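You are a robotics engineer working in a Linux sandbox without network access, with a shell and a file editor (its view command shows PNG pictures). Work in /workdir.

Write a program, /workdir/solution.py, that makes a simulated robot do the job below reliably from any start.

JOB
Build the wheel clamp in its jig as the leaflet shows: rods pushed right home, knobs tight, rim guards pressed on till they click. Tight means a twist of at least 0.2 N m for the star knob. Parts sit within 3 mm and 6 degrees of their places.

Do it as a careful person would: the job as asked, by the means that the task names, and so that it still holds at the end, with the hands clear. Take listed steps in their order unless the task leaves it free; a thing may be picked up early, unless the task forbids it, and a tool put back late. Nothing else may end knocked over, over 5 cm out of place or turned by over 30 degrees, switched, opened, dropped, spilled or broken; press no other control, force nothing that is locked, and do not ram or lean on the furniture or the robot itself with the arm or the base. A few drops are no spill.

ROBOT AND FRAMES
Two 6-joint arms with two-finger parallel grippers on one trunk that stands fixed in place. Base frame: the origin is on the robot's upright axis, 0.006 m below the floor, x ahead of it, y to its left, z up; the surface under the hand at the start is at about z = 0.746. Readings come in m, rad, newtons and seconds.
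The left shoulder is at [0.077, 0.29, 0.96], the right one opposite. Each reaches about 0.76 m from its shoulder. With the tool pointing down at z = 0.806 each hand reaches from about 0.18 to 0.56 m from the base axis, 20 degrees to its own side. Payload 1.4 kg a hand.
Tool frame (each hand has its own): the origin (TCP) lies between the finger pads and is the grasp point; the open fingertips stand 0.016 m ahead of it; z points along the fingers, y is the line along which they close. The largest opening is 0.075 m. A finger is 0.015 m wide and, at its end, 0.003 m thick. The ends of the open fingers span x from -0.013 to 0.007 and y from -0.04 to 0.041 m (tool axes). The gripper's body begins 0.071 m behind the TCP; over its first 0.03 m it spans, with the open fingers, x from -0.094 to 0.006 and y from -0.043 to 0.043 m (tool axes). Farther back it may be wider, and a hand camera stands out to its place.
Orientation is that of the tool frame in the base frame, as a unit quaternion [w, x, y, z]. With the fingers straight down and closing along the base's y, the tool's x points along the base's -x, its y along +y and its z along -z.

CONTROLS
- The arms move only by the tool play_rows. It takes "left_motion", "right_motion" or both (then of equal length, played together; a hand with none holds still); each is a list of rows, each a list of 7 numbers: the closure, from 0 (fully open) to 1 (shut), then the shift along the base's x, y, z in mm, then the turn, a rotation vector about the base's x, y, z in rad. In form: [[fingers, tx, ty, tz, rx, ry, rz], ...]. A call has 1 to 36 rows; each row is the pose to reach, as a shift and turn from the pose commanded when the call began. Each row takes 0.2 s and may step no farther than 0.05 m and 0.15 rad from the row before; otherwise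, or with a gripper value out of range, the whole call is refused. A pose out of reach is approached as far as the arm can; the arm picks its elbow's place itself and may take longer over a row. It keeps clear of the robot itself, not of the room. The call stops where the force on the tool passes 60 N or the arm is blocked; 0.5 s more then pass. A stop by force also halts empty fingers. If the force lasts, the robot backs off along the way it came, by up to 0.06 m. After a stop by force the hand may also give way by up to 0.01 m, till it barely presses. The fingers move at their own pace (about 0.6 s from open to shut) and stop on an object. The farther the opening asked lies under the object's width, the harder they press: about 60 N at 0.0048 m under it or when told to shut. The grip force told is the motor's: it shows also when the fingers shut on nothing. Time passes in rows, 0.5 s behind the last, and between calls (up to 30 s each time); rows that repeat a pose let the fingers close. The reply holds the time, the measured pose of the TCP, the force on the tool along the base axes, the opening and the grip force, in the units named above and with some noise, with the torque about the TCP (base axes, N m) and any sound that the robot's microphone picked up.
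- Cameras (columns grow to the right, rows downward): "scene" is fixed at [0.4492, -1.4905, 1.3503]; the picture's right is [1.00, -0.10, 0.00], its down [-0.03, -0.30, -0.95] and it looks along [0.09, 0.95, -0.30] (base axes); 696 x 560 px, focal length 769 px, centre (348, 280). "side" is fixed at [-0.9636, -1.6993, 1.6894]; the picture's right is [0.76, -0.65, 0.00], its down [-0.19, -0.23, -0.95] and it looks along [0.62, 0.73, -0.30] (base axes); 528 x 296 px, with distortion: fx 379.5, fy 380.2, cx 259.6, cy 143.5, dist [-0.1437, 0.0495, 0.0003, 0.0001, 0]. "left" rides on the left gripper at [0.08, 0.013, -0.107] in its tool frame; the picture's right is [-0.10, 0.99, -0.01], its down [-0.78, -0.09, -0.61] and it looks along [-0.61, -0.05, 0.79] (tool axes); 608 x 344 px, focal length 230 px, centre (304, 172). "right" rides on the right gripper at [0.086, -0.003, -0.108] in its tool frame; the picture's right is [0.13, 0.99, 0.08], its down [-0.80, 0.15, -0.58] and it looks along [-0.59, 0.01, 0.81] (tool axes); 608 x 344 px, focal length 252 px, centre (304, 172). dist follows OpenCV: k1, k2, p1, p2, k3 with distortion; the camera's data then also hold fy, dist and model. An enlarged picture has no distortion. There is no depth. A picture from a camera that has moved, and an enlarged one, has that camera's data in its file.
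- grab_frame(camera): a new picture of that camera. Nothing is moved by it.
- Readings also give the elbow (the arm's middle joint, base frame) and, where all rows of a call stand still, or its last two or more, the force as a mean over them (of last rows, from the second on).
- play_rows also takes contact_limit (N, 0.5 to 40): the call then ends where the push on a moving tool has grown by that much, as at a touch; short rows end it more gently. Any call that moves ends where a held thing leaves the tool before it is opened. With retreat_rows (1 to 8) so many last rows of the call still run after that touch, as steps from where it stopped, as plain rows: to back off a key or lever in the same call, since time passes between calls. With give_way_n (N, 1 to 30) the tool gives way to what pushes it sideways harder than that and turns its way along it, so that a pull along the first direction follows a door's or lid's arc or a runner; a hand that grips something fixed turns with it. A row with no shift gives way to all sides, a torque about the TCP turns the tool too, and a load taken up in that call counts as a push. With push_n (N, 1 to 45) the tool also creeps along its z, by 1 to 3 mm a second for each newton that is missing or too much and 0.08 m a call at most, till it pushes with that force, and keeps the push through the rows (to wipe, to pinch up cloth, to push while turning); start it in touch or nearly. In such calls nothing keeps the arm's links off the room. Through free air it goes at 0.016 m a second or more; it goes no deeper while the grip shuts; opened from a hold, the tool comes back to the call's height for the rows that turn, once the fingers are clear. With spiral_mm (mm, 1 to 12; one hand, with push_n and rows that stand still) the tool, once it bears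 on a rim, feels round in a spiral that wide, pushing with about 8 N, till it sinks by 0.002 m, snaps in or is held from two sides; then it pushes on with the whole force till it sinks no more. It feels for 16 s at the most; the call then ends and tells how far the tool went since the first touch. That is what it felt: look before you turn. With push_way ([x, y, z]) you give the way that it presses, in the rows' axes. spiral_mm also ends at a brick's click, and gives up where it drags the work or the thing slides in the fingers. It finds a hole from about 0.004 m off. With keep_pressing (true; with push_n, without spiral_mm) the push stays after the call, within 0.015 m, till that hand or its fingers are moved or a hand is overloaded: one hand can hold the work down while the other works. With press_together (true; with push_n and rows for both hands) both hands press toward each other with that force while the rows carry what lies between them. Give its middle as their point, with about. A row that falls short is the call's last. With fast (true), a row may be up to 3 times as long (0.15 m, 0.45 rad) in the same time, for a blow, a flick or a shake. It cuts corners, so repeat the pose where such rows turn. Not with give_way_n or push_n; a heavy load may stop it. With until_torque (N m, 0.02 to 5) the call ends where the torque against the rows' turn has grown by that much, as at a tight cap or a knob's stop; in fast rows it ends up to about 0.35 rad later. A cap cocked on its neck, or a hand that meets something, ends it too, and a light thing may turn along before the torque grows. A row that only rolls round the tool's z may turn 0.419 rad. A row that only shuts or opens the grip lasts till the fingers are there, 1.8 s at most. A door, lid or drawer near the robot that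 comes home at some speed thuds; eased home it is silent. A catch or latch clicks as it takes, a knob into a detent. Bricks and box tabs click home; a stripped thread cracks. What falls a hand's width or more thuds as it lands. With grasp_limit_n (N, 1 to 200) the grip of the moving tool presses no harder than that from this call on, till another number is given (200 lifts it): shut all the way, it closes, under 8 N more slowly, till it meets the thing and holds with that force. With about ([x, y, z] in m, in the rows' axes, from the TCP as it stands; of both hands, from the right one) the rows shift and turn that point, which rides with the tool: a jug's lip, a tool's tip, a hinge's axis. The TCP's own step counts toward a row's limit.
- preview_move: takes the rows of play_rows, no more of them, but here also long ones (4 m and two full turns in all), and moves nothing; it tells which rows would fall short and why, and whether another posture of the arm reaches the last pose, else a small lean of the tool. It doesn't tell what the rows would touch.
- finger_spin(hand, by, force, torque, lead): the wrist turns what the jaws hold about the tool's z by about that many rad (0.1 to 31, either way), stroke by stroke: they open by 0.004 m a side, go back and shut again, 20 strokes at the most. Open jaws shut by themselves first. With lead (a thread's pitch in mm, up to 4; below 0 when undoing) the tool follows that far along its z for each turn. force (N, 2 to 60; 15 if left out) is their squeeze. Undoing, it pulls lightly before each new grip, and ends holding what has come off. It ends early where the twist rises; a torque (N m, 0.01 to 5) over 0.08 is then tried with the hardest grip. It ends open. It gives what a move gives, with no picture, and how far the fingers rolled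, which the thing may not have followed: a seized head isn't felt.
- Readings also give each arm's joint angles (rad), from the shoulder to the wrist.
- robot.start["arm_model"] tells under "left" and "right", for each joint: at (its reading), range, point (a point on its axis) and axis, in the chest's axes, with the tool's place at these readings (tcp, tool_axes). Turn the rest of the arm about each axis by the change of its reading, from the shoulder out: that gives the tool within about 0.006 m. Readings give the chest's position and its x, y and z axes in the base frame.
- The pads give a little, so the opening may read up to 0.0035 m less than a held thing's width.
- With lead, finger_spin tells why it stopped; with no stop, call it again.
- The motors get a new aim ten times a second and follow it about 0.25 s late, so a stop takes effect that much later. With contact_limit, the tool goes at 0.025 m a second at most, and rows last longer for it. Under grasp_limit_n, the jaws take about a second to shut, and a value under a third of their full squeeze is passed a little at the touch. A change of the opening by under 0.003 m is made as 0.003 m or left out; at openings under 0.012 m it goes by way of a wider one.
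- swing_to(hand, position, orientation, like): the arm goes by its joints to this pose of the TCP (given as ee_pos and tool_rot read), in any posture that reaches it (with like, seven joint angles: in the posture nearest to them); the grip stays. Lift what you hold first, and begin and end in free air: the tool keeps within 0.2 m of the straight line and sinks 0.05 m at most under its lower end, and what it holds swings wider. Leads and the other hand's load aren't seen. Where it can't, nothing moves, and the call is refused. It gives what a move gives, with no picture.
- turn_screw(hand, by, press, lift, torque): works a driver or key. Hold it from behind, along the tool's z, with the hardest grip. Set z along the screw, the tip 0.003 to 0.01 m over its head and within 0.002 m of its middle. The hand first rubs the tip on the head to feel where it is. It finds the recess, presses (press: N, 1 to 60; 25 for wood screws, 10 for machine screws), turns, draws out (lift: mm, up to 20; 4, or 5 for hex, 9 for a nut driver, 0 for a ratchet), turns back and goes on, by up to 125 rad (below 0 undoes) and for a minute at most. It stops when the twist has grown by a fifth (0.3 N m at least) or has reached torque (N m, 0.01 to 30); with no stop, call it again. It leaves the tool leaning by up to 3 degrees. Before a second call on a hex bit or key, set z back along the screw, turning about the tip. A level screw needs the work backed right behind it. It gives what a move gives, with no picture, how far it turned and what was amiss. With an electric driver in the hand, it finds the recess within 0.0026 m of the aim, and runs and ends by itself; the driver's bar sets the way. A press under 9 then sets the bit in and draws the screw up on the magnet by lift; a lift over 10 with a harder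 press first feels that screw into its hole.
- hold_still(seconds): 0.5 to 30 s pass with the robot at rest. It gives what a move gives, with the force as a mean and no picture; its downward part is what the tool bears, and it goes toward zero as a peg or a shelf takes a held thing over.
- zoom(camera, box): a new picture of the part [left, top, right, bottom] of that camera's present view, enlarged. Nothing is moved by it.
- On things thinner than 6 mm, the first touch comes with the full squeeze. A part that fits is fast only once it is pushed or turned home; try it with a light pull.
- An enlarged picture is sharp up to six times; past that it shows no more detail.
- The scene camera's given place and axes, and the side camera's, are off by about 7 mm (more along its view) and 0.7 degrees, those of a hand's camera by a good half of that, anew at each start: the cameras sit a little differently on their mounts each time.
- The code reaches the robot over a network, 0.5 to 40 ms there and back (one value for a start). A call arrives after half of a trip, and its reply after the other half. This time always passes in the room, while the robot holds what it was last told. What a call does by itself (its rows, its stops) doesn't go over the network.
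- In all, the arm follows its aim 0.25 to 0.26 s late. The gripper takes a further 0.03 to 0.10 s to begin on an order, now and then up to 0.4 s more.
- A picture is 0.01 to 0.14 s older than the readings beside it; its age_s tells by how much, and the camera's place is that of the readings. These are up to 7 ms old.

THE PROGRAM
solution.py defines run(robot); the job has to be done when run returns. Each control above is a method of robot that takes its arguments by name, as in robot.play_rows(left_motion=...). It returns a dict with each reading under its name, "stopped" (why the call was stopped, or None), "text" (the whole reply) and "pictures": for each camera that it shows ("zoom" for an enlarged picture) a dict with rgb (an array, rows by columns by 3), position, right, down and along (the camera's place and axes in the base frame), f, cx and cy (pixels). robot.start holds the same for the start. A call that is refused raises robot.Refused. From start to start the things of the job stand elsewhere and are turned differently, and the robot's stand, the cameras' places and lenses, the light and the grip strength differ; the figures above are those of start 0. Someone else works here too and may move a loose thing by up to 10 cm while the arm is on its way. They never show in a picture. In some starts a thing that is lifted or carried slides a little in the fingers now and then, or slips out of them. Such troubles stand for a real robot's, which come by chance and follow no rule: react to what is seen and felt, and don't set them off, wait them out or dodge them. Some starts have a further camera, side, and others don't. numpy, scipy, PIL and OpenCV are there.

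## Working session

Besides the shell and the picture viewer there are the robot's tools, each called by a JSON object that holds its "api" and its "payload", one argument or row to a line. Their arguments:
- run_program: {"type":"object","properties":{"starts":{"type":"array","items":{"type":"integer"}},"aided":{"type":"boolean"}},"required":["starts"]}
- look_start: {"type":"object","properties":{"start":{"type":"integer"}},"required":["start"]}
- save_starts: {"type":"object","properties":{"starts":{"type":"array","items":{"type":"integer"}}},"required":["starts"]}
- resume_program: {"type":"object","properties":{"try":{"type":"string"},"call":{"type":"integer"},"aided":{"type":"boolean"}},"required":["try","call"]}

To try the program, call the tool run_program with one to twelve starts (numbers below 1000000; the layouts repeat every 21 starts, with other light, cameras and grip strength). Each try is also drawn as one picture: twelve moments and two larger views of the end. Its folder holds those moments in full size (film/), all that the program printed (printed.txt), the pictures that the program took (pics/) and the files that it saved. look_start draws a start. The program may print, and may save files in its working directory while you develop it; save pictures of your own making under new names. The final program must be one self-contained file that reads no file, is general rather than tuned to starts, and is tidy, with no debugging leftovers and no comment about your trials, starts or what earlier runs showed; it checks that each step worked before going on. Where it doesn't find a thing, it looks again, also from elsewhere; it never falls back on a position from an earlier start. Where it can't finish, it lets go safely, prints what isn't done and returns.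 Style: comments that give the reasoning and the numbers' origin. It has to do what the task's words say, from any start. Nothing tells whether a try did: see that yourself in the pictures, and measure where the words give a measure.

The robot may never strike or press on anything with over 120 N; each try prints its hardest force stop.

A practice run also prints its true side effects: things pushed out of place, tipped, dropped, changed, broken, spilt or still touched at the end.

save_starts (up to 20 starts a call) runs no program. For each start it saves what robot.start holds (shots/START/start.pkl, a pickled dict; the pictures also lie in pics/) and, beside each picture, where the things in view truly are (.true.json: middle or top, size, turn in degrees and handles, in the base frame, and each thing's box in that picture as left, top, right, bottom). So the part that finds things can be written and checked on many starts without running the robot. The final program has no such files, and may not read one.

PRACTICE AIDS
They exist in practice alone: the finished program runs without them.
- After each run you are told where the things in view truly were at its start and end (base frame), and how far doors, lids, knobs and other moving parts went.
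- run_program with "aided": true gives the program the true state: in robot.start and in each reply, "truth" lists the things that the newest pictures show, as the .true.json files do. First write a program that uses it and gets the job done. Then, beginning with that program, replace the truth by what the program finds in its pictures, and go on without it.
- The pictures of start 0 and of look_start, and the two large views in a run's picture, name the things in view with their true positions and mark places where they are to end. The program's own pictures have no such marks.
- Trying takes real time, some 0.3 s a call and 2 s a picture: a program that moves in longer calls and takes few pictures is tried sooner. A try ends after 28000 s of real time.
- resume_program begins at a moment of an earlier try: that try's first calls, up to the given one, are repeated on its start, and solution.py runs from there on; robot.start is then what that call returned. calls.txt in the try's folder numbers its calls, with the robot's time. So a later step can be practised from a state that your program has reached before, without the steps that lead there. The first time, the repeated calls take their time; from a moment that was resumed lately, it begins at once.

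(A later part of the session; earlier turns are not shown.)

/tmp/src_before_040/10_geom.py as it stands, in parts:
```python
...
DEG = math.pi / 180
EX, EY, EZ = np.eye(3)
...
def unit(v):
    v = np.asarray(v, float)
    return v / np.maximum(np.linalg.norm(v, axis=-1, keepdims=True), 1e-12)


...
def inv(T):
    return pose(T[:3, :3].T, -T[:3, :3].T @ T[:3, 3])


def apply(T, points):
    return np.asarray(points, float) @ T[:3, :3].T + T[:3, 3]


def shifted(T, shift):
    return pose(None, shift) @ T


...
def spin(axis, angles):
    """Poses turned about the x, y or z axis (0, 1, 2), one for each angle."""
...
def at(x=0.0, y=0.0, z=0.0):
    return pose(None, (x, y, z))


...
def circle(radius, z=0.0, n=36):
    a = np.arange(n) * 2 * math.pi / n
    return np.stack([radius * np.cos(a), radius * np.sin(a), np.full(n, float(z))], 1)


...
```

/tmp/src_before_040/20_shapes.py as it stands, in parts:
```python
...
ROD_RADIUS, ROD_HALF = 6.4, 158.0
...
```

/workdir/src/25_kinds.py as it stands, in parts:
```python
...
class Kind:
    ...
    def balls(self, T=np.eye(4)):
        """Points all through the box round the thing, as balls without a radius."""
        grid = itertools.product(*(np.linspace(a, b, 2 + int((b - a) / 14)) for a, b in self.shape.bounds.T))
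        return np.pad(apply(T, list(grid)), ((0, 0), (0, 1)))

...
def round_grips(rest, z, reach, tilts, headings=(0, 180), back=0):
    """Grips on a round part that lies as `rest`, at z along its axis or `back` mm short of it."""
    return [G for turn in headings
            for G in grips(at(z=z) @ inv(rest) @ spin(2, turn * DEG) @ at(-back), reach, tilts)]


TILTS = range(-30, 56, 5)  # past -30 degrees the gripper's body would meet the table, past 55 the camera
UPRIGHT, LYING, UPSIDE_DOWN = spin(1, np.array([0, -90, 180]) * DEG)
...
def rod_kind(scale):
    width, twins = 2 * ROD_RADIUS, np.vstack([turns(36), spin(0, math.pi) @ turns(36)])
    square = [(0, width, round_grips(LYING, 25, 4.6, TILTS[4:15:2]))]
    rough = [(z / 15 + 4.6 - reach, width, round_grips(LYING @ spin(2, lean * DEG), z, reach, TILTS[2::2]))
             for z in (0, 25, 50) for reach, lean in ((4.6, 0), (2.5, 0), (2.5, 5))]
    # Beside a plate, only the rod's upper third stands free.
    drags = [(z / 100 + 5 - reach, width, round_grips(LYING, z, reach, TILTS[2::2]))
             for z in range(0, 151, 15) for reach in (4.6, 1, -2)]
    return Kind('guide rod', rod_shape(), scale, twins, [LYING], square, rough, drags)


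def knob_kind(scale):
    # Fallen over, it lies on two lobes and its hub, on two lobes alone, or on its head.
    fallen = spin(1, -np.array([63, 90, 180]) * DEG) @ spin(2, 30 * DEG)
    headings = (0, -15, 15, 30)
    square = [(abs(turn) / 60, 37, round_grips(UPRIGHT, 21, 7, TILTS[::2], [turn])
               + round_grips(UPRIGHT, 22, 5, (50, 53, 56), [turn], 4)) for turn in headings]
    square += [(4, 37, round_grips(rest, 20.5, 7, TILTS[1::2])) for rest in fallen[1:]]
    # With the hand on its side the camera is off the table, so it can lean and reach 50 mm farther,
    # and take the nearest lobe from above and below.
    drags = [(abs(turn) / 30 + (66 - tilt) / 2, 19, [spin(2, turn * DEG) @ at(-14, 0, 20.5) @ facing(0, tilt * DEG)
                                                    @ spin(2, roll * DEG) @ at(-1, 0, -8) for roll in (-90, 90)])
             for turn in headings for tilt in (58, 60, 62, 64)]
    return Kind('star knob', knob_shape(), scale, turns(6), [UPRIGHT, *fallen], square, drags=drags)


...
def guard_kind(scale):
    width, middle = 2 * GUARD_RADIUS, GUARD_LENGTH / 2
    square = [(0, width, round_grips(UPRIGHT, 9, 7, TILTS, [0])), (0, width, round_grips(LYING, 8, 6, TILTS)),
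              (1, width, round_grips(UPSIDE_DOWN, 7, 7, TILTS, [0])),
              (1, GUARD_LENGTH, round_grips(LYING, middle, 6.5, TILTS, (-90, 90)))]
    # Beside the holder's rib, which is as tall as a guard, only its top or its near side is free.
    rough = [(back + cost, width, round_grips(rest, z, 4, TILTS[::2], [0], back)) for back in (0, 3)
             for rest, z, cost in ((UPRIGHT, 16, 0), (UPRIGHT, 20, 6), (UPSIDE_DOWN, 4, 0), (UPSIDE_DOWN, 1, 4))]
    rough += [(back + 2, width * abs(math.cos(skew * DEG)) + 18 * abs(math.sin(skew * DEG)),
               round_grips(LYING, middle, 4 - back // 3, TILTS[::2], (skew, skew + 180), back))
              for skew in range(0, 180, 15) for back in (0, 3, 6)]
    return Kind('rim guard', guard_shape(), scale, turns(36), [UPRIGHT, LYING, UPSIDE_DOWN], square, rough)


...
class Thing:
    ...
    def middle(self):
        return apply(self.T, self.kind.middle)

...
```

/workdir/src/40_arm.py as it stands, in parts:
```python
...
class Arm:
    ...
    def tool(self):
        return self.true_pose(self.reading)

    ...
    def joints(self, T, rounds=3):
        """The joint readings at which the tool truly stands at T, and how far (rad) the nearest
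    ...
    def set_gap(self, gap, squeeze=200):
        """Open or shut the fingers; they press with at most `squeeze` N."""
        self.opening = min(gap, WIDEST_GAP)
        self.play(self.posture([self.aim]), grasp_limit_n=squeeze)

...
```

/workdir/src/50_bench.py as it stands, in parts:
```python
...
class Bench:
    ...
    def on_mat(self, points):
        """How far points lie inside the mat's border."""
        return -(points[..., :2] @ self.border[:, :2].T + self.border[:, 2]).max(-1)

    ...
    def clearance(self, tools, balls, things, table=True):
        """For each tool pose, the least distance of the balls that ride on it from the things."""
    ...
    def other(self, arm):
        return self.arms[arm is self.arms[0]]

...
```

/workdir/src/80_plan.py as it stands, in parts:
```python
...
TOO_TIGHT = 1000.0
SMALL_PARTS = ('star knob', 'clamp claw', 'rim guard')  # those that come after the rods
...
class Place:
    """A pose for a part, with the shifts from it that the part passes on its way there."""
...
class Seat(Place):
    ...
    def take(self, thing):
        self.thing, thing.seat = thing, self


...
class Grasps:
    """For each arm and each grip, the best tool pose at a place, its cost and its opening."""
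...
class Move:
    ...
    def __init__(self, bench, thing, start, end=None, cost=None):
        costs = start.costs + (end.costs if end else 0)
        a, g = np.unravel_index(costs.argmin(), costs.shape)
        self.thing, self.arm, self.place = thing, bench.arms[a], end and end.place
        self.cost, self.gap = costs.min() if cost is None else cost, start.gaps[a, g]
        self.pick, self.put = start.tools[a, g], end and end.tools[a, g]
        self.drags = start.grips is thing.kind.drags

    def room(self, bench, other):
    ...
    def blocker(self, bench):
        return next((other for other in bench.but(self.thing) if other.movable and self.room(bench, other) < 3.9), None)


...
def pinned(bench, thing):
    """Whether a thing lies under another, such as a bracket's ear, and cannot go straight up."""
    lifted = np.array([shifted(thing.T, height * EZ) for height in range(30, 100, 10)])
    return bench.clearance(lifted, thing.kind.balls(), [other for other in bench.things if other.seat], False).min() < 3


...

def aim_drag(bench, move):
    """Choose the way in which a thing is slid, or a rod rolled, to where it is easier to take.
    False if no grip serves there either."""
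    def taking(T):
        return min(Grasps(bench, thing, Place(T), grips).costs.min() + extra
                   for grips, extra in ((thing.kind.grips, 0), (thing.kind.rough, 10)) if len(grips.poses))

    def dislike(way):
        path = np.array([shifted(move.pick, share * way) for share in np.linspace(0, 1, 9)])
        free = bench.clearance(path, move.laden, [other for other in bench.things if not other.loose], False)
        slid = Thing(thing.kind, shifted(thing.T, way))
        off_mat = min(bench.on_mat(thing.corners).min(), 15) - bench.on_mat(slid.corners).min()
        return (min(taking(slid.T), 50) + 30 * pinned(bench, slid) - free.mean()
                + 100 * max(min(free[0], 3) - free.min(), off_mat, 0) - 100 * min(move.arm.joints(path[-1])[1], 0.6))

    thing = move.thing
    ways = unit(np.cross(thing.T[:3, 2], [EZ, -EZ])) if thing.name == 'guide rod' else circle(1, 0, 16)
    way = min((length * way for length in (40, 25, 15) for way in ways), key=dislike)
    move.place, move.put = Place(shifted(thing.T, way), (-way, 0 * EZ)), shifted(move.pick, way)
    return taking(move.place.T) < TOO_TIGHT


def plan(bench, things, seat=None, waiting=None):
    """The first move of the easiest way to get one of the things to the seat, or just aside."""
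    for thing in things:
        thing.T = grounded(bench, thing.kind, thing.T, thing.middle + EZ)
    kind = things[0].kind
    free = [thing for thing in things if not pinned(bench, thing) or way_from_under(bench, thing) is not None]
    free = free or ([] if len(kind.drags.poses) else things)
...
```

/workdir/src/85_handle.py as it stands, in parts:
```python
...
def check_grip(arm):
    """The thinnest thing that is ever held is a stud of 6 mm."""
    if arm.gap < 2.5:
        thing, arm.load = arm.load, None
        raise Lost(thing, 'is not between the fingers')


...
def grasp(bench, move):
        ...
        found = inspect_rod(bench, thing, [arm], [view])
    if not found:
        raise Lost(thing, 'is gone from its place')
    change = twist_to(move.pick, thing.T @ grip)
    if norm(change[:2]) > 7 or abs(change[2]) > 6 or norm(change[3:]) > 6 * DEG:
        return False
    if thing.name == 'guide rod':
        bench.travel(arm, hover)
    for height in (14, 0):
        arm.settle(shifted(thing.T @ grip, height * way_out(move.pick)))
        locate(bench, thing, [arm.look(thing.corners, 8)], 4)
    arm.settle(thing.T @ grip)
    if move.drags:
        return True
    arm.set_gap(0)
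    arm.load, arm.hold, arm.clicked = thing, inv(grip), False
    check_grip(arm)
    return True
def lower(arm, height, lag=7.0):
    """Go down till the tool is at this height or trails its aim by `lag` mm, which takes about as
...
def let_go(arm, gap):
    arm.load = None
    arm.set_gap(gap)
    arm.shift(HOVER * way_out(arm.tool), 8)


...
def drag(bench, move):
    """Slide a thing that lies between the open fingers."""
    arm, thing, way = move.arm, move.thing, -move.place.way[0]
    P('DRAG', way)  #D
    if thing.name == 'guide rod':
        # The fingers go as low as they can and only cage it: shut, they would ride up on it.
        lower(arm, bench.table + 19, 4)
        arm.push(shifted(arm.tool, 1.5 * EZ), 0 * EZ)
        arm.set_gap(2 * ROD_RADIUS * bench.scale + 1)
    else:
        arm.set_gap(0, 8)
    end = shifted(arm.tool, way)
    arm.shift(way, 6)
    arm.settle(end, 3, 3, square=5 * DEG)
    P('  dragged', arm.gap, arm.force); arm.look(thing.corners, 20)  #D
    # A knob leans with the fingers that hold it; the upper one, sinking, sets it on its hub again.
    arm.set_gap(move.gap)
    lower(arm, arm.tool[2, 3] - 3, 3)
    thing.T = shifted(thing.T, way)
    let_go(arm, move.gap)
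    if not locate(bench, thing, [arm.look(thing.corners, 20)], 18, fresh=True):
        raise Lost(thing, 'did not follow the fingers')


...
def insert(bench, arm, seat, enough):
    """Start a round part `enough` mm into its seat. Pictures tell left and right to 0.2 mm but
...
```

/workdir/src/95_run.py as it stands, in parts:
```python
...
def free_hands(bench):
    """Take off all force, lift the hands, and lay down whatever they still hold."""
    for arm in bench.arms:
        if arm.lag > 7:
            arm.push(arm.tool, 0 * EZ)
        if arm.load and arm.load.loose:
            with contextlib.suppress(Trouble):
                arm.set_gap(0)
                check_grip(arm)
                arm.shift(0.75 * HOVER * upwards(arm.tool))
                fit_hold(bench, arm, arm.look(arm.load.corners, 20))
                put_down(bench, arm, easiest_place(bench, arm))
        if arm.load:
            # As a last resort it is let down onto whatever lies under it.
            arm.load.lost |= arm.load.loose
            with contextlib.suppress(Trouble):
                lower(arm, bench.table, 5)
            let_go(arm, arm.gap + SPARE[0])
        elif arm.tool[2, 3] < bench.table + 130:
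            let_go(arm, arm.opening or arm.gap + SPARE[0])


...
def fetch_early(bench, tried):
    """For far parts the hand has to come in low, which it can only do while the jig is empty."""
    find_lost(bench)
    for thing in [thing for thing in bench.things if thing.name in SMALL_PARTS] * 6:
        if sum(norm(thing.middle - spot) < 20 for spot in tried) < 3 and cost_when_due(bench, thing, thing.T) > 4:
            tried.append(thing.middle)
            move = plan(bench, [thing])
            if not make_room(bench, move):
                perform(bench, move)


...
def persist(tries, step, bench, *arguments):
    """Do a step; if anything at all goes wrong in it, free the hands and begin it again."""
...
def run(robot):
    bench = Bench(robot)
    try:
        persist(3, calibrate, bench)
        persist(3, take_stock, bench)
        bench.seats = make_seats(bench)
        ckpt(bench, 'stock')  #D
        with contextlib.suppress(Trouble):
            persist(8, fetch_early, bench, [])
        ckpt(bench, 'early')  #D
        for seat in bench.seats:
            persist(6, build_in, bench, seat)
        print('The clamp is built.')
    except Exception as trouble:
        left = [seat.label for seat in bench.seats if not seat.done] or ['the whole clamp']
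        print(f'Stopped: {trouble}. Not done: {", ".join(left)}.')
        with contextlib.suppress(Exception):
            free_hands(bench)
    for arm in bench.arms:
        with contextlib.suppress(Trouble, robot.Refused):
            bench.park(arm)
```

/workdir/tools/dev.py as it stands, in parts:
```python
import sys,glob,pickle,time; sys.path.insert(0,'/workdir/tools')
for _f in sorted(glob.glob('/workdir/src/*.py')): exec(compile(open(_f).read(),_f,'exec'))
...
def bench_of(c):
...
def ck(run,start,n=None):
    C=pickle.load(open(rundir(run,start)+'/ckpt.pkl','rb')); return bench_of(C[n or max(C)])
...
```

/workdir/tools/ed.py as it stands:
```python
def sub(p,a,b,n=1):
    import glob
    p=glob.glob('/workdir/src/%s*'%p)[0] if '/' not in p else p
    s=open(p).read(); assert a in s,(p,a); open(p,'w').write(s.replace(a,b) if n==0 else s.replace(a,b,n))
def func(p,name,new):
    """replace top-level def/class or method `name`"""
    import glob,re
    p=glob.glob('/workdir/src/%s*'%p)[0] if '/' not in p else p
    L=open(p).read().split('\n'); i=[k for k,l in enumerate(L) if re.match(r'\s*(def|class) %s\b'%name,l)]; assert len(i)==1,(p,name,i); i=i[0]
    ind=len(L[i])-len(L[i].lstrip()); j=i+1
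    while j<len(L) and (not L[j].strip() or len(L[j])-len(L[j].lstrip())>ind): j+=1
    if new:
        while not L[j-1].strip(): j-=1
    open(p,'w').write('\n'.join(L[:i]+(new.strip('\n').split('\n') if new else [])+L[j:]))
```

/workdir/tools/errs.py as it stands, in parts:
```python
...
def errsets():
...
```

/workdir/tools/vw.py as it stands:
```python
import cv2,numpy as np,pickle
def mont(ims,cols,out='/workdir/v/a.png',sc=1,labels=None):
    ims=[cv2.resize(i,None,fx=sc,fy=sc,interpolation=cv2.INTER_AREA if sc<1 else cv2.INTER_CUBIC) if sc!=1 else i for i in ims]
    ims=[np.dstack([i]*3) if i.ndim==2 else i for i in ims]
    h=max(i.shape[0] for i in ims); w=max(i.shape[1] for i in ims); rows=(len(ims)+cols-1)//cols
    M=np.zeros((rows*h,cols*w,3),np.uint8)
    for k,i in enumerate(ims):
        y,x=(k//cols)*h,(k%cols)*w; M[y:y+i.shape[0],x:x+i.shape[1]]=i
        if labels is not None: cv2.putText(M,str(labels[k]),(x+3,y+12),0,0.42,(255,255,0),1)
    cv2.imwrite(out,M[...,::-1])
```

View /workdir/v/a.png

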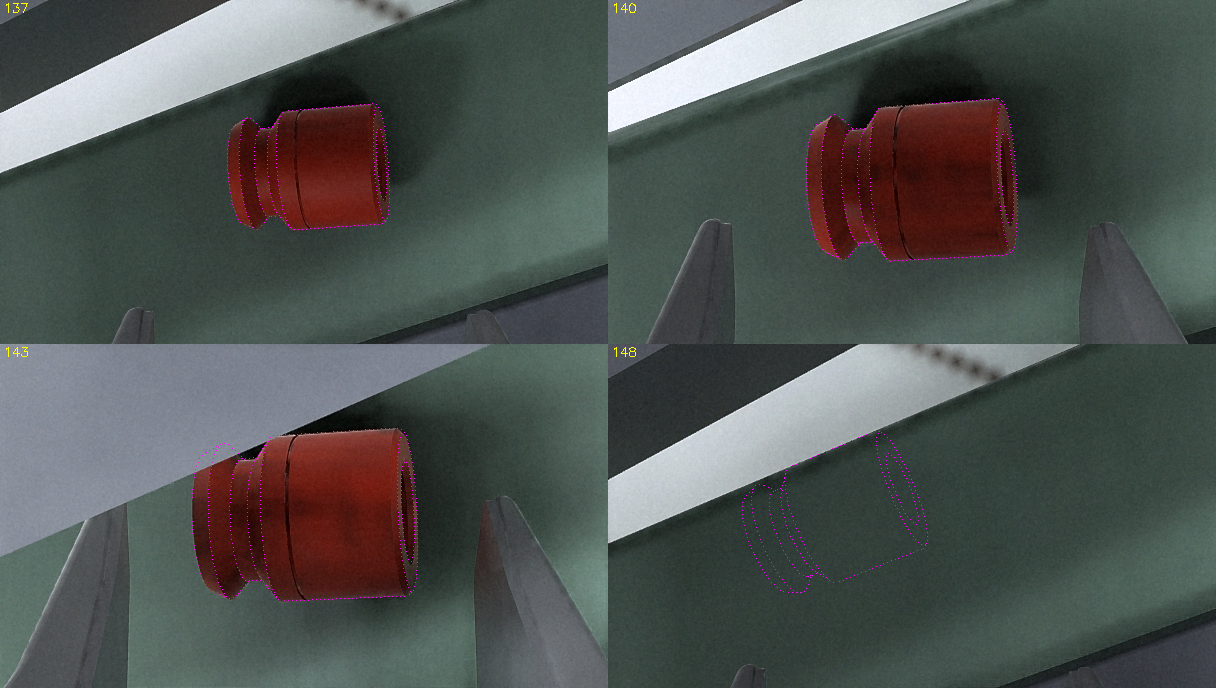

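```bash
cd /workdir && tools/lg 045 27 138 215 '' 170 | head -60; tools/pf 045 27 158 182; tools/show 045 27 158-182 3 0.8
```

```text
[138] locate star knob 0.61 305 [1.95 1.94 -2.28 0.23 1.29 1.69] dz -2.0 None
[138] CKPT stock
[138] move star knob [639. -162. 750.] right 4.0 30 30 to [510. -130. 735.]
[140] locate star knob 0.63 292 [-0.03 0.87 -0.58 -0. -0. 0.17] dz -0.6 None
[143] locate star knob 0.60 291 [-1.55 -0.06 -0.13 -0. -0. 0.06] dz -0.7 None
[146] locate star knob 0.60 288 [0.23 -0.78 0.72 -0. 0. -0.01] dz 0.0 None
[149] hold 0.58 192 [-3.23 0.01 -1.53 0.44 -0.6 0.04] gap 30.2
[151] hold 0.58 193 [-0.22 -0.01 0.33 0.03 0.06 0.01] gap 30.2
[153] lower above 11.0 behind 0.5 [-1.8 -0.4 0.2] [-0.45 -0.46]
[154] lower above 6.1 behind 1.1 [-0.2 -0.7 0.2] [0.05 -0.26]
[155] lower above 2.2 behind 2.1 [-0.8 -0.9 3.4] [-0.75 -0.26]
[156] lower above 1.8 behind 3.9 [-1.4 -2. 6.9] [-1.05 -0.16]
[157] lower above 1.6 behind 5.5 [-1.7 -1.3 9.1] [-1.15 -0.26]
[160] locate star knob 0.60 295 [0.66 0.04 0.28 -0. -0. -0.3 ] dz 0.3 None
[160] move star knob [757. -73. 750.] right 6.5 58 58 to [729. -101. 735.]
[162] locate star knob 0.48 301 [-0.88 -1.91 -0.79 -0. -0. 0.37] dz -0.8 None
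[166] locate star knob 0.55 278 [-0.08 0.63 -0.28 -0. -0. -0.98] dz -1.1 None
[170] locate star knob 0.52 262 [-0.51 2.63 0.82 -3.04 10.57 -0.85] dz -1.9 None
[170] TROUBLE out of the right arm's reach
[173] move star knob [758. -71. 751.] right 3.1 53 53 to [756. -111. 737.]
[175] locate star knob 0.52 301 [0.89 -0.9 -0.98 3.06 -10.56 1.03] dz 0.6 None
[175] CKPT early
[175] move end bracket [543. 387. 750.] left 4.4 25 25 to end bracket
[178] locate end bracket 0.57 299 [-2.69 -0.29 1.55 -0. 0. -0.24] dz 1.6 None
[182] locate end bracket 0.54 306 [-0.08 0.13 0.2 -0. 0. 0. ] dz 1.8 None
[185] locate end bracket 0.54 312 [-0.53 0.44 -0.45 -0. -0. 0.11] dz 1.3 None
[188] hold 0.51 235 [-1.48 0.1 -1.99 0.22 -0.08 -0.08] gap 34.1
[190] hold 0.58 236 [0.22 0.04 0.08 -0.25 -0.32 0.09] gap 34.1
[191] hold 0.56 238 [-0.03 -0.02 0.01 0.01 -0.02 0. ] gap 34.1
[191] host 0.62 192 [-2.48 -0.87 0.44 0.08 -0.46 -0.28] jig
[191] miss across -1.11 along 0.83 [-6.23 -0.25 -0.95 -0.68]
[193] hold 0.58 238 [0.03 0. 0.03 -0.01 0.02 0.01] gap 34.1
[193] host 0.62 178 [-2.32 -1.32 1.7 -0.03 -0.52 -0.21] jig
[193] miss across -0.77 along 4.42 [-0.65 -0.44 -0.86 0.01]
[195] hold 0.55 236 [-0.01 0.03 -0.04 0. -0.01 -0.01] gap 34.1
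[195] host 0.64 178 [-2.17 -0.51 1.45 -0.04 -0.5 -0.13] jig
[195] miss across -0.10 along 0.46 [-1.6 -0.17 0.12 0.22]
[195] lower above 11.4 behind -4.8 [6.7 -1. -3.5] [-4.4 1.36]
[196] lower above 3.8 behind -1.1 [-5.4 0.9 -2.2] [-3.66 1.07]
[197] lower above 1.3 behind 0.2 [5.2 0.6 2.3] [-3.46 1.37]
[198] lower above 0.8 behind 1.2 [4.6 -0.5 4.4] [-3.66 1.47]
[199] lower above 0.6 behind 2.4 [3.9 0.2 6. ] [-3.86 1.27]
[200] lower above 0.3 behind 3.6 [4.7 0.5 5.7] [-3.86 1.17]
[204] host 0.64 193 [-1.91 -0.77 1.08 0.09 -0.42 -0.16] jig
[204] seated 0.49 [-0.29 0.13 0.8 -0.15 0.29 -0.19] None
[204] CKPT end bracket
[204] move head carriage [419. 370. 757.] left 6.0 35 35 to head carriage
[206] locate head carriage 0.50 388 [-2.22 -0.81 1.11 0. 0. 0.08] dz 1.1 None
[209] locate head carriage 0.45 391 [-0.68 -0.06 -0.05 0. 0. -0.08] dz 1.1 None
[211] locate head carriage 0.42 387 [-0.03 -0.06 0.24 0. -0. -0.05] dz 1.3 None
[214] hold 0.49 341 [-0.53 0.06 -0.32 -0.28 -0.32 0.45] gap 51.2
158 r [ 510.4 -124.2  764.7] lag [0.3 0.1 1.8] F [-0.8 -0.9  2.1] gap 46.3
159 r [ 509.8 -124.5  800.2] lag [-0.3 -0.2 -2.7] F [-0.2 -0.3 -0.9] gap 46.3
161 r [704.2 -78.3 788.6] lag [-0.2  0.9 -0.6] F [-5.5 -0.8  1.4] gap 26.3
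163 r [724.7 -74.  778.7] lag [1.1 1.4 2.7] F [-6.6 -1.7  2.7] gap 26.3
164 r [724.8 -75.2 775.1] lag [1.4 0.2 2.7] F [-5.4 -2.2  2. ] gap 26.3
165 r [724.3 -74.3 774.9] lag [1.1 0.3 2.6] F [-1.2  0.   1.2] gap 26.3
167 r [736.1 -68.2 770.4] lag [2.2 1.4 5.2] F [-7.  -2.1  3.6] gap 26.4
168 r [736.9 -68.8 770.3] lag [3.7 1.7 7.9] F [0.9 0.6 2.5] gap 26.4
169 r [736.9 -67.7 770.3] lag [ 5.2  3.2 10.5] F [-4.6 -0.5  3.6] gap 26.5
171 r [738.4 -67.1 773.4] lag [1.7 0.7 3. ] F [-6.1 -1.5  1. ] gap 26.3
172 r [738.4 -67.1 773.5] lag [1.7 0.7 3.1] F [-3.6 -2.3  2.5] gap 26.3
173 r [703.7 -78.3 787.9] lag [-0.5  0.2 -3.2] F [ 5.9  2.  -2.7] gap 26.3
174 r [704.6 -58.8 794.8] lag [-0.4  1.1 -2.6] F [-0.3 -0.5 -1.7] gap 33.3
176 r [ 293.7 -406.6  964. ] lag [ 1.6 -1.  -0.2] F [ 2.5 -0.3  1. ] gap 33.3
177 l [534.7 384.  805.5] lag [-1.6 -0.1  0.2] F [-6.3 -0.4  1.5] gap 48.0
179 l [536.3 384.  782.8] lag [-0.2 -0.5  1.3] F [-3.1 -0.5  0.5] gap 48.0
180 l [535.8 384.  781.1] lag [ 0.3 -0.4  1.1] F [ 0.7 -0.4  0.4] gap 48.0
181 l [533.3 383.7 778.3] lag [-1.5 -0.7 -1.2] F [ 0.6 -0.1 -0.3] gap 48.0
```

View /workdir/v/a.png

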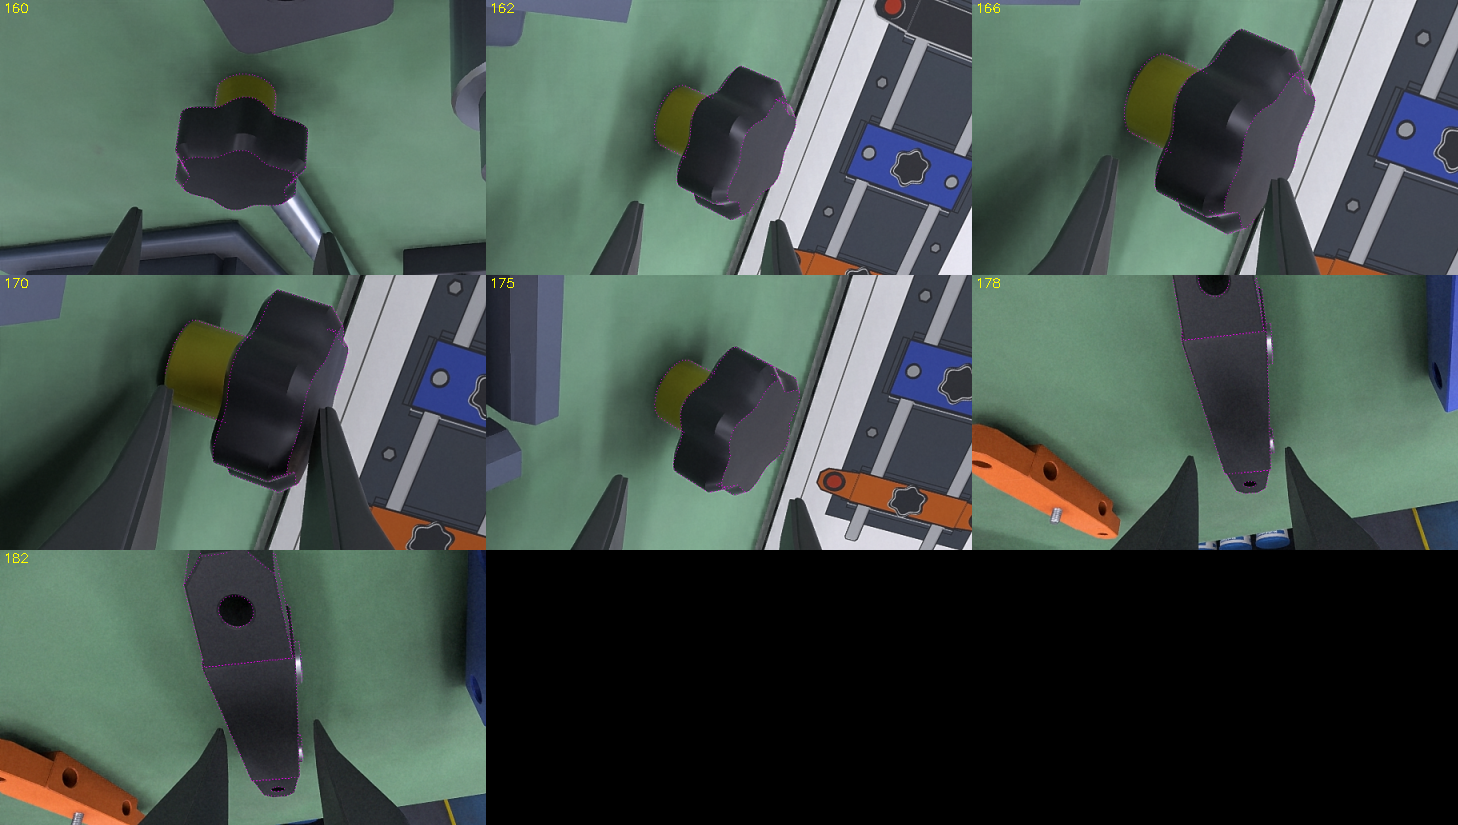

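```bash
cd /workdir && tools/lg 045 27 400 900 'move|DRAG|dragged|TROUBLE|CKPT' 170 | head -30; for r in 040_start6 042_start6 045_start22 040_start1; do echo $r; grep -a -A7 DRAG runs/$r/printed.txt | cut -c1-150 | head -30; done
```

```text
[428] CKPT near guide rod
[428] move star knob [511. -129. 750.] left 6.6 40 40 to star knob of the head carriage
[658] CKPT star knob of the head carriage
[658] move star knob [757. -72. 750.] right 15.8 64 64 to [757. -112. 735.]
[668] DRAG [-0. -40. 0.]
[671] dragged 20.2 [4.2 0.5 0.1]
[678] TROUBLE a star knob lies where no grip serves
[689] TROUBLE a star knob lies where no grip serves
[697] TROUBLE a star knob lies where no grip serves
[705] TROUBLE a star knob lies where no grip serves
[713] TROUBLE a star knob lies where no grip serves
[721] TROUBLE a star knob lies where no grip serves
040_start6
[242 414s] DRAG [-28.28 -28.28   0.  ]
[244 417s]   dragged 18.700000000000003 [ 6.1  1.5 -0.7]
[246 418s]     lower above 3.0 behind 9.7 [2.7 1.4 0.3] [5.23 3.21]
[249 421s]   locate star knob 0.58 290 [ -0.03   3.96  18.12   9.47 -89.53   4.73] dz 0.3 [ 1.9 -1.9 -0.4]
[249 421s] move star knob [716. -94. 755.] right 12.0 55 35 to [ 480. -540.  739.]
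[251 427s]   locate star knob 0.57 300 [-1.65  1.38 -1.77 -0.   -0.    0.27] dz -1.8 [ 0.2 -0.6 -2.4]
[254 430s]   locate star knob 0.45 305 [-0.34  0.26  0.14  0.    0.    0.02] dz -1.6 [-0.1 -0.3 -2.3]
[256 432s]   locate star knob 0.40 311 [ 0.52 -0.16  0.33 -0.   -0.   -0.11] dz -1.3 [ 0.4 -0.5 -1.9]
042_start6
045_start22
[141 249s] DRAG [-15.31 -36.96   0.  ]
[144 254s]   dragged 16.400000000000002 [ 6.3  3.6 -2. ]
[146 255s]     lower above 3.0 behind 10.2 [0.8 1.2 0.6] [4.38 4.44]
[149 258s]   locate star knob 0.46 322 [-6.51 12.02  0.78 -0.    0.   18.99] dz 1.2 None
[149 258s] CKPT early
[149 258s] move end bracket [703. 423. 743.] left 9.7 45 45 to [461. 471. 728.]
[152 271s]   locate end bracket 0.60 268 [ 0.72 -5.06  0.72  0.   -0.   -0.14] dz 0.7 None
[156 275s]   locate end bracket 0.50 291 [-1.52  1.14  0.6   0.   -0.    0.35] dz 1.3 None
040_start1
[141 249s] DRAG [-15.31 -36.96   0.  ]
[143 253s]   dragged 18.599999999999998 [ 5.1  2.8 -0.8]
[145 254s]     lower above 3.0 behind 3.2 [-1.5 -0.7  1. ] [1.16 1.44]
[148 256s]   locate star knob 0.51 314 [-1.35  6.78  0.77  0.    0.    1.38] dz 0.2 [ 0.2 -1.7 -3.8]
[148 256s] move star knob [713. -27. 748.] right 11.0 56 48 to [ 340. -420.  732.]
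[150 264s]   locate star knob 0.56 314 [-0.19 -3.16 -2.31  0.    0.   -0.55] dz -2.3 [ 0.  -4.9 -6.3]
[152 266s]   locate star knob 0.59 313 [ 1.01 -2.98  0.35  0.    0.   -0.51] dz -2.0 [ 1.  -7.8 -6. ]
[154 268s]   locate star knob 0.56 336 [-0.29  0.45 -0.18  0.   -0.    0.21] dz -2.1 [ 0.7 -7.4 -6.2]
```

```bash
cd /workdir && tools/pf 045 27 664 678; tools/pf 045 22 136 149;  tools/show 045 27 664-678 3 0.8; cp v/a.png v/b.png; tools/show 045 22 138-149 3 0.8; python3 -c "
import cv2,numpy as np
a,b=cv2.imread('v/b.png'),cv2.imread('v/a.png'); w=max(a.shape[1],b.shape[1])
cv2.imwrite('v/c.png',np.vstack([np.pad(x,((0,0),(0,w-x.shape[1]),(0,0))) for x in (a,b)]))"
```

```text
664 r [727.5 -78.  771.6] lag [-1.3  0.4  0.2] F [-4.8 -1.2  2.3] gap 27.4
666 r [736.7 -72.3 767.2] lag [-1.5 -0.2  1. ] F [-6.2 -1.4  2.4] gap 27.4
667 r [737.1 -71.  766.1] lag [-1.5  0.5  0.6] F [-5.9 -2.   3.4] gap 27.4
669 r [739.2 -70.9 769.2] lag [0.6 0.6 3.7] F [ 0.6 -0.9  1.5] gap 20.2
670 r [ 737.1 -107.2  768.4] lag [-1.5  4.3  2.9] F [0.9 1.8 2.2] gap 20.2
671 r [ 738.9 -112.1  768.7] lag [-1.9  3.2  3.1] F [4.2 0.5 0.1] gap 20.2
673 r [ 739.2 -113.5  767.2] lag [-1.6  1.8  1.6] F [1.6 0.6 1. ] gap 26.2
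674 r [ 739.1 -113.6  765.6] lag [-1.7  1.7  2.9] F [-2.7  0.7  2.3] gap 26.3
675 r [ 739.7 -113.1  765.2] lag [-1.1  2.2  4. ] F [-6.6 -1.6  4.5] gap 26.3
676 r [ 740.  -113.2  765.6] lag [-0.8  2.1  4.4] F [-6.9 -0.6  3.6] gap 26.3
677 r [ 707.5 -135.1  771.7] lag [-3.   0.  -6.4] F [ 5.   1.2 -2.9] gap 26.2
137 r [702.4  -3.  767.2] lag [0.6 0.2 3.3] F [-5.6 -1.6  1.8] gap 35.1
138 r [702.4  -2.9 765.2] lag [0.5 0.4 2.9] F [-2.9 -1.8  1.5] gap 35.1
140 r [714.8  -3.4 757.4] lag [0.9 0.1 2.9] F [-5.9 -1.9  2.3] gap 35.1
142 r [718.9  -2.5 764.5] lag [ 5.  1. 10.] F [0.1 0.  0.7] gap 18.9
143 r [704.3 -36.  767.2] lag [ 5.7  4.5 12.7] F [ 4.2  3.2 -0.5] gap 16.4
144 r [704.2 -37.1 767.3] lag [ 6.9  6.4 15.5] F [ 6.3  3.6 -2. ] gap 16.4
146 r [701.7 -39.1 762. ] lag [ 4.4  4.4 10.2] F [0.8 1.2 0.6] gap 34.4
147 r [701.7 -39.1 762. ] lag [ 4.4  4.4 10.2] F [1.6 1.1 0.2] gap 34.4
148 r [661.7 -49.1 768.7] lag [-1.4 -0.  -3.2] F [ 4.6  1.1 -1.6] gap 34.4
```

View /workdir/v/c.png

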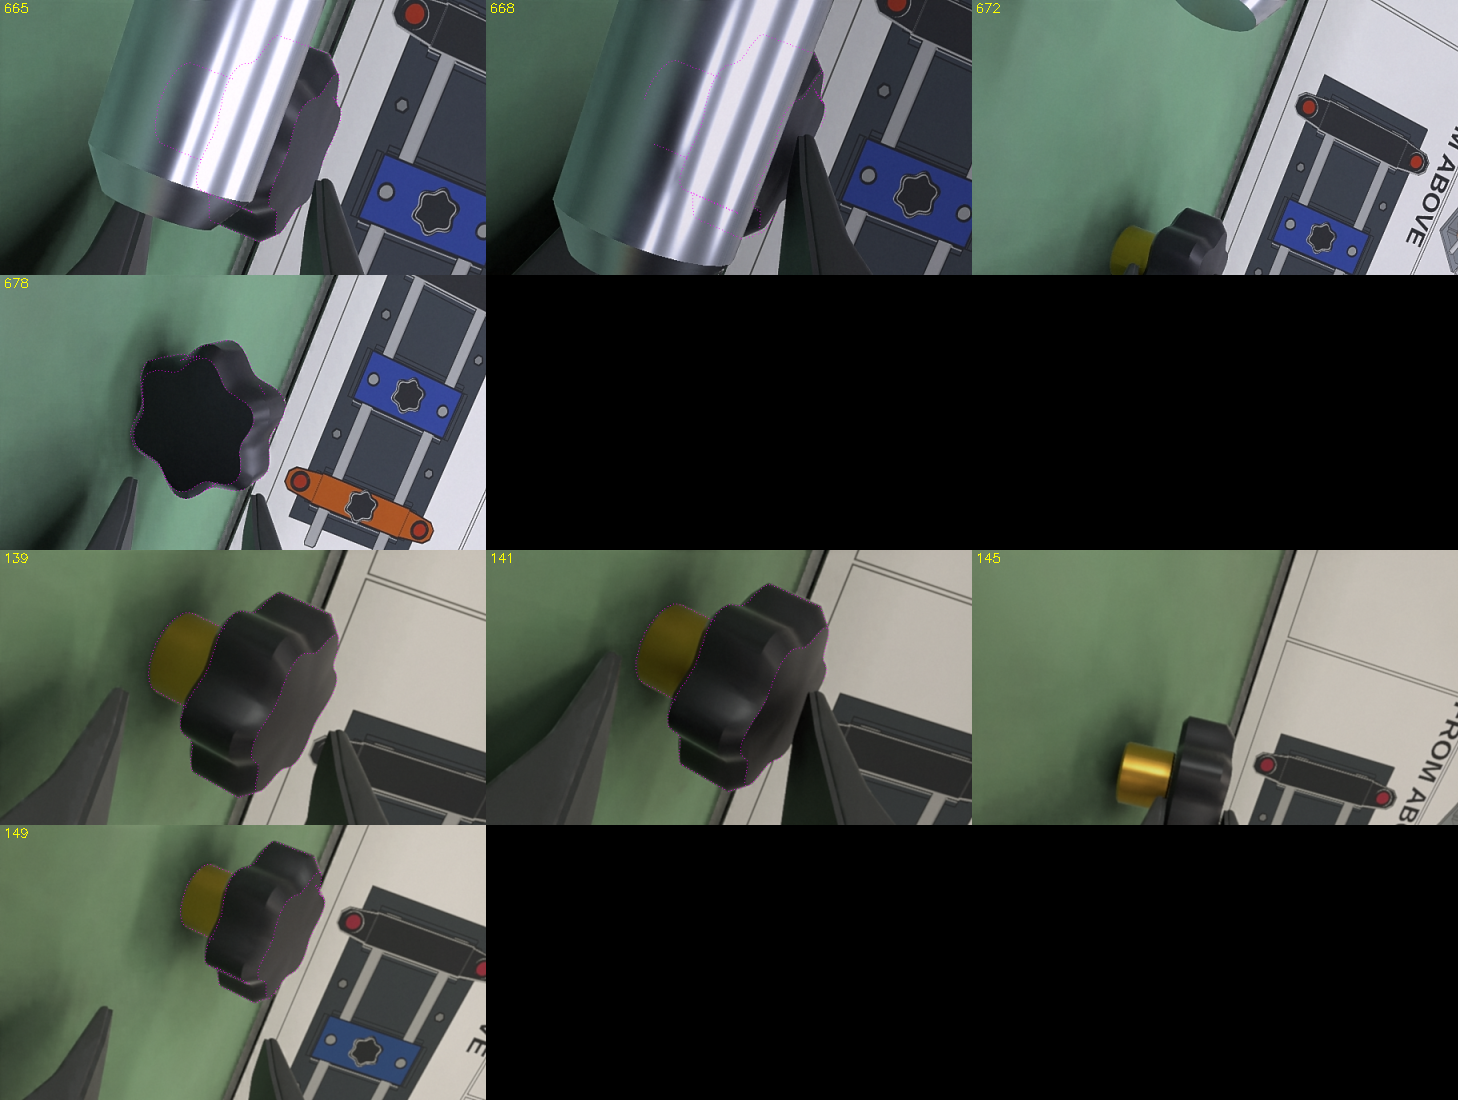

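```bash
cd /workdir && cat > /tmp/e1.py <<'EOF'
import sys; sys.path.insert(0,'/workdir/tools')
from ed import *
sub('25_',"np.linspace(a, b, 2 + int((b - a) / 14))","np.linspace(a, b, 2 + max(int((b - a) / 14), 1))")
sub('25_',"""             for z in (0, 25, 50) for reach, lean in ((4.6, 0), (2.5, 0), (2.5, 5))]
""","""             for z in (0, 25, 50) for reach, lean in ((4.6, 0), (2.5, 0), (2.5, 5))]
    # Close to the stand the hand leans so far that one open finger is on the table early.
    rough += [(12 - 6 * reach, width, round_grips(LYING @ spin(2, lean * DEG), 0, reach, TILTS[2:12:2]))
              for reach in (1.2, 0) for lean in (0, 5)]
""")
sub('25_',"at(-14, 0, 20.5) @ facing","at(-14, 0, 23) @ facing")
sub('25_',"""    rough += [(back + 2, width""","""    rough += [(2 + back ** 2, width""")
sub('80_',"""        self.drags = start.grips is thing.kind.drags
""","""        self.rough, self.drags = start.grips is thing.kind.rough, start.grips is thing.kind.drags
""")
func('80_','aim_drag','''
def aim_drag(bench, move):
    """Choose the way in which a thing is slid, or a rod rolled, to where it is easier to take.
    False if that way is barred, or no grip serves at its end either."""
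    def taking(way):
        return min(Grasps(bench, thing, Place(shifted(thing.T, way)), grips).costs.min() + extra
                   for grips, extra in ((thing.kind.grips, 0), (thing.kind.rough, 10)) if len(grips.poses))

    def room(way):
        path = np.array([shifted(move.pick, share * way) for share in np.linspace(0, 1, 9)])
        return bench.clearance(path, move.laden, [other for other in bench.things if not other.loose], False)

    def barred(way):
        off_mat = min(bench.on_mat(thing.corners).min(), 15) - bench.on_mat(thing.corners + way).min()
        return max(min(room(way)[0], 3) - room(way).min(), off_mat, 0)

    def dislike(way):
        return (min(taking(way), 50) + 30 * pinned(bench, Thing(thing.kind, shifted(thing.T, way))) - room(way).mean()
                + 100 * barred(way) - 100 * min(move.arm.joints(shifted(move.pick, way))[1], 0.6))

    thing = move.thing
    ways = unit(np.cross(thing.T[:3, 2], [EZ, -EZ])) if thing.name == 'guide rod' else circle(1, 0, 16)
    # A knob should come so near that it is within reach even if it falls over.
    lengths = (80, 55, 30) if thing.name == 'star knob' else (40, 25, 15)
    way = min((length * way for length in lengths for way in ways), key=dislike)
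    move.place, move.put = Place(shifted(thing.T, way), (-way, 0 * EZ)), shifted(move.pick, way)
    return taking(way) < TOO_TIGHT and barred(way) < 2
''')
sub('85_',"""    for height in (14, 0):
        arm.settle""","""    for height in (14,) if move.drags else (14, 0):
        arm.settle""")
sub('85_',"""    arm.set_gap(0)
    arm.load, arm.hold, arm.clicked = thing, inv(grip), False
    check_grip(arm)
    return True
""","""    if move.rough and thing.name == 'guide rod':
        # Nearly shut, leaning fingers can go 2 mm deeper.
        arm.set_gap(2 * ROD_RADIUS * bench.scale + 2)
        lower(arm, arm.tool[2, 3] - 2.5, 4)
    # The full squeeze would shoot a light part out of a poor grip, or before it has settled.
    arm.set_gap(0, 12)
    if not (move.rough and thing.name in SMALL_PARTS):
        arm.set_gap(0)
    arm.load, arm.hold, arm.clicked = thing, inv(grip), False
    check_grip(arm)
    return True
""")
sub('85_',"""    # A knob leans with the fingers that hold it; the upper one, sinking, sets it on its hub again.
    arm.set_gap(move.gap)
    lower(arm, arm.tool[2, 3] - 3, 3)
    thing.T = shifted(thing.T, way)
    let_go(arm, move.gap)
""","""    thing.T = shifted(thing.T, way)
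    # The upper finger has to come well off a knob's top, or it would pull the knob over.
    let_go(arm, 44 if thing.name == 'star knob' else move.gap)
""")
sub('95_',"""                arm.set_gap(0)
                check_grip(arm)
""","")
sub('95_',"for spot in tried) < 3","for spot in tried) < 6")
sub('95_',"persist(8, fetch_early","persist(10, fetch_early")
sub('95_',"persist(6, build_in","persist(8, build_in")
EOF
python3 /tmp/e1.py && cat > /tmp/t8.py <<'EOF'
import sys; sys.path.insert(0,'/workdir/tools')
from dev import *; from errs import *
S=errsets(); print(len(S))
def go(b,t):
    T0=t.T
    for k,c in list(S.items())[::2]:
        for a,d in zip(b.arms,c['arms']): a.errors,a.told_mount=d['errors'],d['told_mount']
        t.T=T0; t0=time.time()
        try:
            m=plan(b,[t]); print(k,m.arm.side,'%.1f'%m.cost,'D' if m.drags else 'R' if m.rough else 'S','gap %.0f'%m.gap,m.pick[:3,2],'mid',apply(inv(m.pick),t.middle),m.place.way[0] if m.drags else '',m.blocker(b) and m.blocker(b).name,'%.1fs'%(time.time()-t0),flush=True)
        except Trouble as e: print(k,e)
b=ck('045',34,372); t=[t for t in b.things if t.name=='guide rod' and t.loose][0]; t.T=shifted(t.T,np.array([213,60,745])-t.middle); print('rod'); go(b,t)
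b=ck('045',31,135); b.unseen=0; print('guard'); go(b,min((t for t in b.things if t.name=='rim guard'),key=lambda t:t.middle[0]))
for s,n in ((27,138),(22,None)):
    b=ck('045',s,n) if n else bench_of(S[22]); b.unseen=0; print('knob'); go(b,max((t for t in b.things if t.name=='star knob'),key=lambda t:t.middle[0]))
EOF
export OMP_NUM_THREADS=1; timeout 570 python3 /tmp/t8.py
```

```text
28
rod
0 right 7.8 R gap 20 [-0.4   0.33 -0.85] mid [ 3.22  0.   16.12]  None 0.2s
10 right 11.1 R gap 20 [-0.4   0.33 -0.85] mid [ 3.63  0.   17.25]  None 0.2s
12 left 4.4 R gap 27 [-0.17  0.17 -0.97] mid [ 0.27  0.   14.14]  None 0.2s
14 left 7.0 R gap 20 [-0.34  0.16 -0.93] mid [ 0.05  0.   15.42]  None 0.2s
16 right 7.7 R gap 20 [-0.42  0.16 -0.89] mid [ 2.    0.   15.68]  None 0.2s
18 left 7.6 R gap 20 [-0.42  0.16 -0.89] mid [ 0.05  0.   15.42]  None 0.2s
2 right 11.0 R gap 20 [-0.4   0.33 -0.85] mid [ 3.63  0.   17.25]  None 0.2s
4 right 7.6 R gap 20 [-0.42  0.16 -0.89] mid [ 2.    0.   15.68]  None 0.2s
6 left 4.6 R gap 27 [-0.17  0.17 -0.97] mid [ 0.27  0.   14.14]  None 0.2s
8 left 7.6 R gap 20 [-0.41 -0.19 -0.89] mid [ 2.   -0.   15.68]  None 0.2s
22 left 11.2 R gap 20 [-0.48 -0.19 -0.86] mid [ 2.21  0.   16.86]  None 0.2s
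27 left 5.0 R gap 27 [-0.23 -0.35 -0.91] mid [ 2.78  0.   14.89]  None 0.2s
31 right 7.8 R gap 20 [-0.4   0.33 -0.85] mid [ 3.22  0.   16.12]  None 0.2s
34 right 7.1 R gap 20 [-0.34 -0.01 -0.94] mid [ 1.   -0.   14.82]  None 0.2s
guard
0 right 16.9 R gap 32 [-0.32  0.11 -0.94] mid [ 1.02  0.   16.39]  None 0.4s
10 right 16.1 S gap 36 [-0.24  0.08 -0.97] mid [ 2.46  0.   11.68]  None 26.9s
12 left 20.5 R gap 25 [-0.46 -0.65 -0.61] mid [ 4.52  0.   13.17]  guide rod 0.4s
14 right 13.3 R gap 32 [-0.32  0.11 -0.94] mid [-0.74 -0.   13.3 ]  None 0.4s
16 right 15.8 S gap 36 [-0.24  0.08 -0.97] mid [ 2.11  0.   11.8 ]  None 26.0s
18 right 17.1 R gap 32 [-0.32  0.11 -0.94] mid [ 2.26  0.   16.5 ]  None 0.4s
2 right 16.0 S gap 36 [-0.24  0.08 -0.97] mid [ 2.11  0.   11.8 ]  None 26.8s
4 right 8.2 R gap 33 [-0.31 -0.02 -0.95] mid [ 0.55  0.   12.96]  None 0.4s
6 right 8.6 R gap 32 [-0.32  0.11 -0.94] mid [ 2.26  0.   16.5 ]  None 0.4s
8 right 9.4 R gap 32 [-0.32  0.11 -0.94] mid [ 3.33  0.   16.19]  None 0.4s
22 right 17.1 R gap 32 [-0.32  0.11 -0.94] mid [ 2.26  0.   16.5 ]  None 0.4s
27 right 16.9 R gap 32 [-0.32  0.11 -0.94] mid [ 1.02  0.   16.39]  None 0.4s
31 right 13.1 R gap 32 [-0.32  0.11 -0.94] mid [-0.74 -0.   13.3 ]  None 0.4s
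34 right 16.0 S gap 36 [-0.24  0.08 -0.97] mid [ 2.11  0.   11.8 ]  None 27.6s
knob
0 right 6.4 D gap 33 [ 0.8   0.27 -0.53] mid [ 1.02  0.13 24.88] [73.91 30.61 -0.  ] star knob 0.6s
10 right 6.4 D gap 33 [ 0.8   0.27 -0.53] mid [ 1.02  0.13 24.88] [56.57 56.57 -0.  ] star knob 0.6s
12 right 6.4 D gap 33 [ 0.8   0.27 -0.53] mid [ 1.02  0.13 24.88] [30.61 73.91 -0.  ] star knob 0.5s
14 right 6.4 D gap 33 [ 0.8   0.27 -0.53] mid [ 1.02  0.13 24.88] [30.61 73.91 -0.  ] star knob 0.5s
16 right 6.4 D gap 33 [ 0.8   0.27 -0.53] mid [ 1.02  0.13 24.88] [30.61 73.91 -0.  ] star knob 0.6s
18 right 6.4 D gap 33 [ 0.8   0.27 -0.53] mid [ 1.02  0.13 24.88] [30.61 73.91 -0.  ] star knob 0.6s
2 right 6.4 D gap 33 [ 0.8   0.27 -0.53] mid [ 1.02  0.13 24.88] [30.61 73.91 -0.  ] star knob 0.6s
4 right 6.4 D gap 33 [ 0.8   0.27 -0.53] mid [ 1.02  0.13 24.88] [30.61 73.91 -0.  ] star knob 0.5s
6 right 6.4 D gap 33 [ 0.8   0.27 -0.53] mid [ 1.02  0.13 24.88] [56.57 56.57 -0.  ] star knob 0.5s
8 right 6.4 D gap 33 [ 0.8   0.27 -0.53] mid [ 1.02  0.13 24.88] [30.61 73.91 -0.  ] star knob 0.5s
22 right 6.4 D gap 33 [ 0.8   0.27 -0.53] mid [ 1.02  0.13 24.88] [30.61 73.91 -0.  ] star knob 0.5s
27 right 6.4 D gap 33 [ 0.8   0.27 -0.53] mid [ 1.02  0.13 24.88] [56.57 56.57 -0.  ] star knob 0.5s
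31 right 6.4 D gap 33 [ 0.8   0.27 -0.53] mid [ 1.02  0.13 24.88] [56.57 56.57 -0.  ] star knob 0.5s
34 right 6.6 D gap 33 [ 0.8   0.27 -0.53] mid [ 1.02  0.13 24.88] [73.91 30.61 -0.  ] star knob 0.6s
knob
0 right 4.7 D gap 34 [ 0.84  0.12 -0.53] mid [ 1.07  0.13 26.23] [ 0. 80. -0.] star knob 0.8s
10 right 4.7 D gap 34 [ 0.84  0.12 -0.53] mid [ 1.07  0.13 26.23] [ 0. 80. -0.] star knob 0.8s
12 right 4.9 D gap 34 [ 0.84  0.12 -0.53] mid [ 1.07  0.13 26.23] [ 0. 80. -0.] star knob 0.7s
14 right 4.7 D gap 34 [ 0.84  0.12 -0.53] mid [ 1.07  0.13 26.23] [30.61 73.91 -0.  ] star knob 0.7s
16 right 4.7 D gap 34 [ 0.84  0.12 -0.53] mid [ 1.07  0.13 26.23] [30.61 73.91 -0.  ] star knob 0.7s
18 right 4.7 D gap 34 [ 0.84  0.12 -0.53] mid [ 1.07  0.13 26.23] [ 0. 80. -0.] star knob 0.7s
2 right 4.9 D gap 34 [ 0.78  0.33 -0.53] mid [ 1.07  0.13 26.23] [30.61 73.91 -0.  ] star knob 0.7s
4 right 4.7 D gap 34 [ 0.84  0.12 -0.53] mid [ 1.07  0.13 26.23] [ 0. 80. -0.] star knob 0.7s
6 right 4.7 D gap 34 [ 0.84  0.12 -0.53] mid [ 1.07  0.13 26.23] [ 0. 80. -0.] star knob 0.6s
8 right 4.7 D gap 34 [ 0.84  0.12 -0.53] mid [ 1.07  0.13 26.23] [ 0. 80. -0.] star knob 0.6s
22 right 4.8 D gap 34 [ 0.84  0.12 -0.53] mid [ 1.07  0.13 26.23] [30.61 73.91 -0.  ] star knob 0.7s
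27 right 4.7 D gap 34 [ 0.84  0.12 -0.53] mid [ 1.07  0.13 26.23] [30.61 73.91 -0.  ] star knob 0.7s
31 right 4.7 D gap 34 [ 0.84  0.12 -0.53] mid [ 1.07  0.13 26.23] [30.61 73.91 -0.  ] star knob 0.7s
34 right 4.7 D gap 34 [ 0.84  0.12 -0.53] mid [ 1.07  0.13 26.23] [30.61 73.91 -0.  ] star knob 0.6s
```

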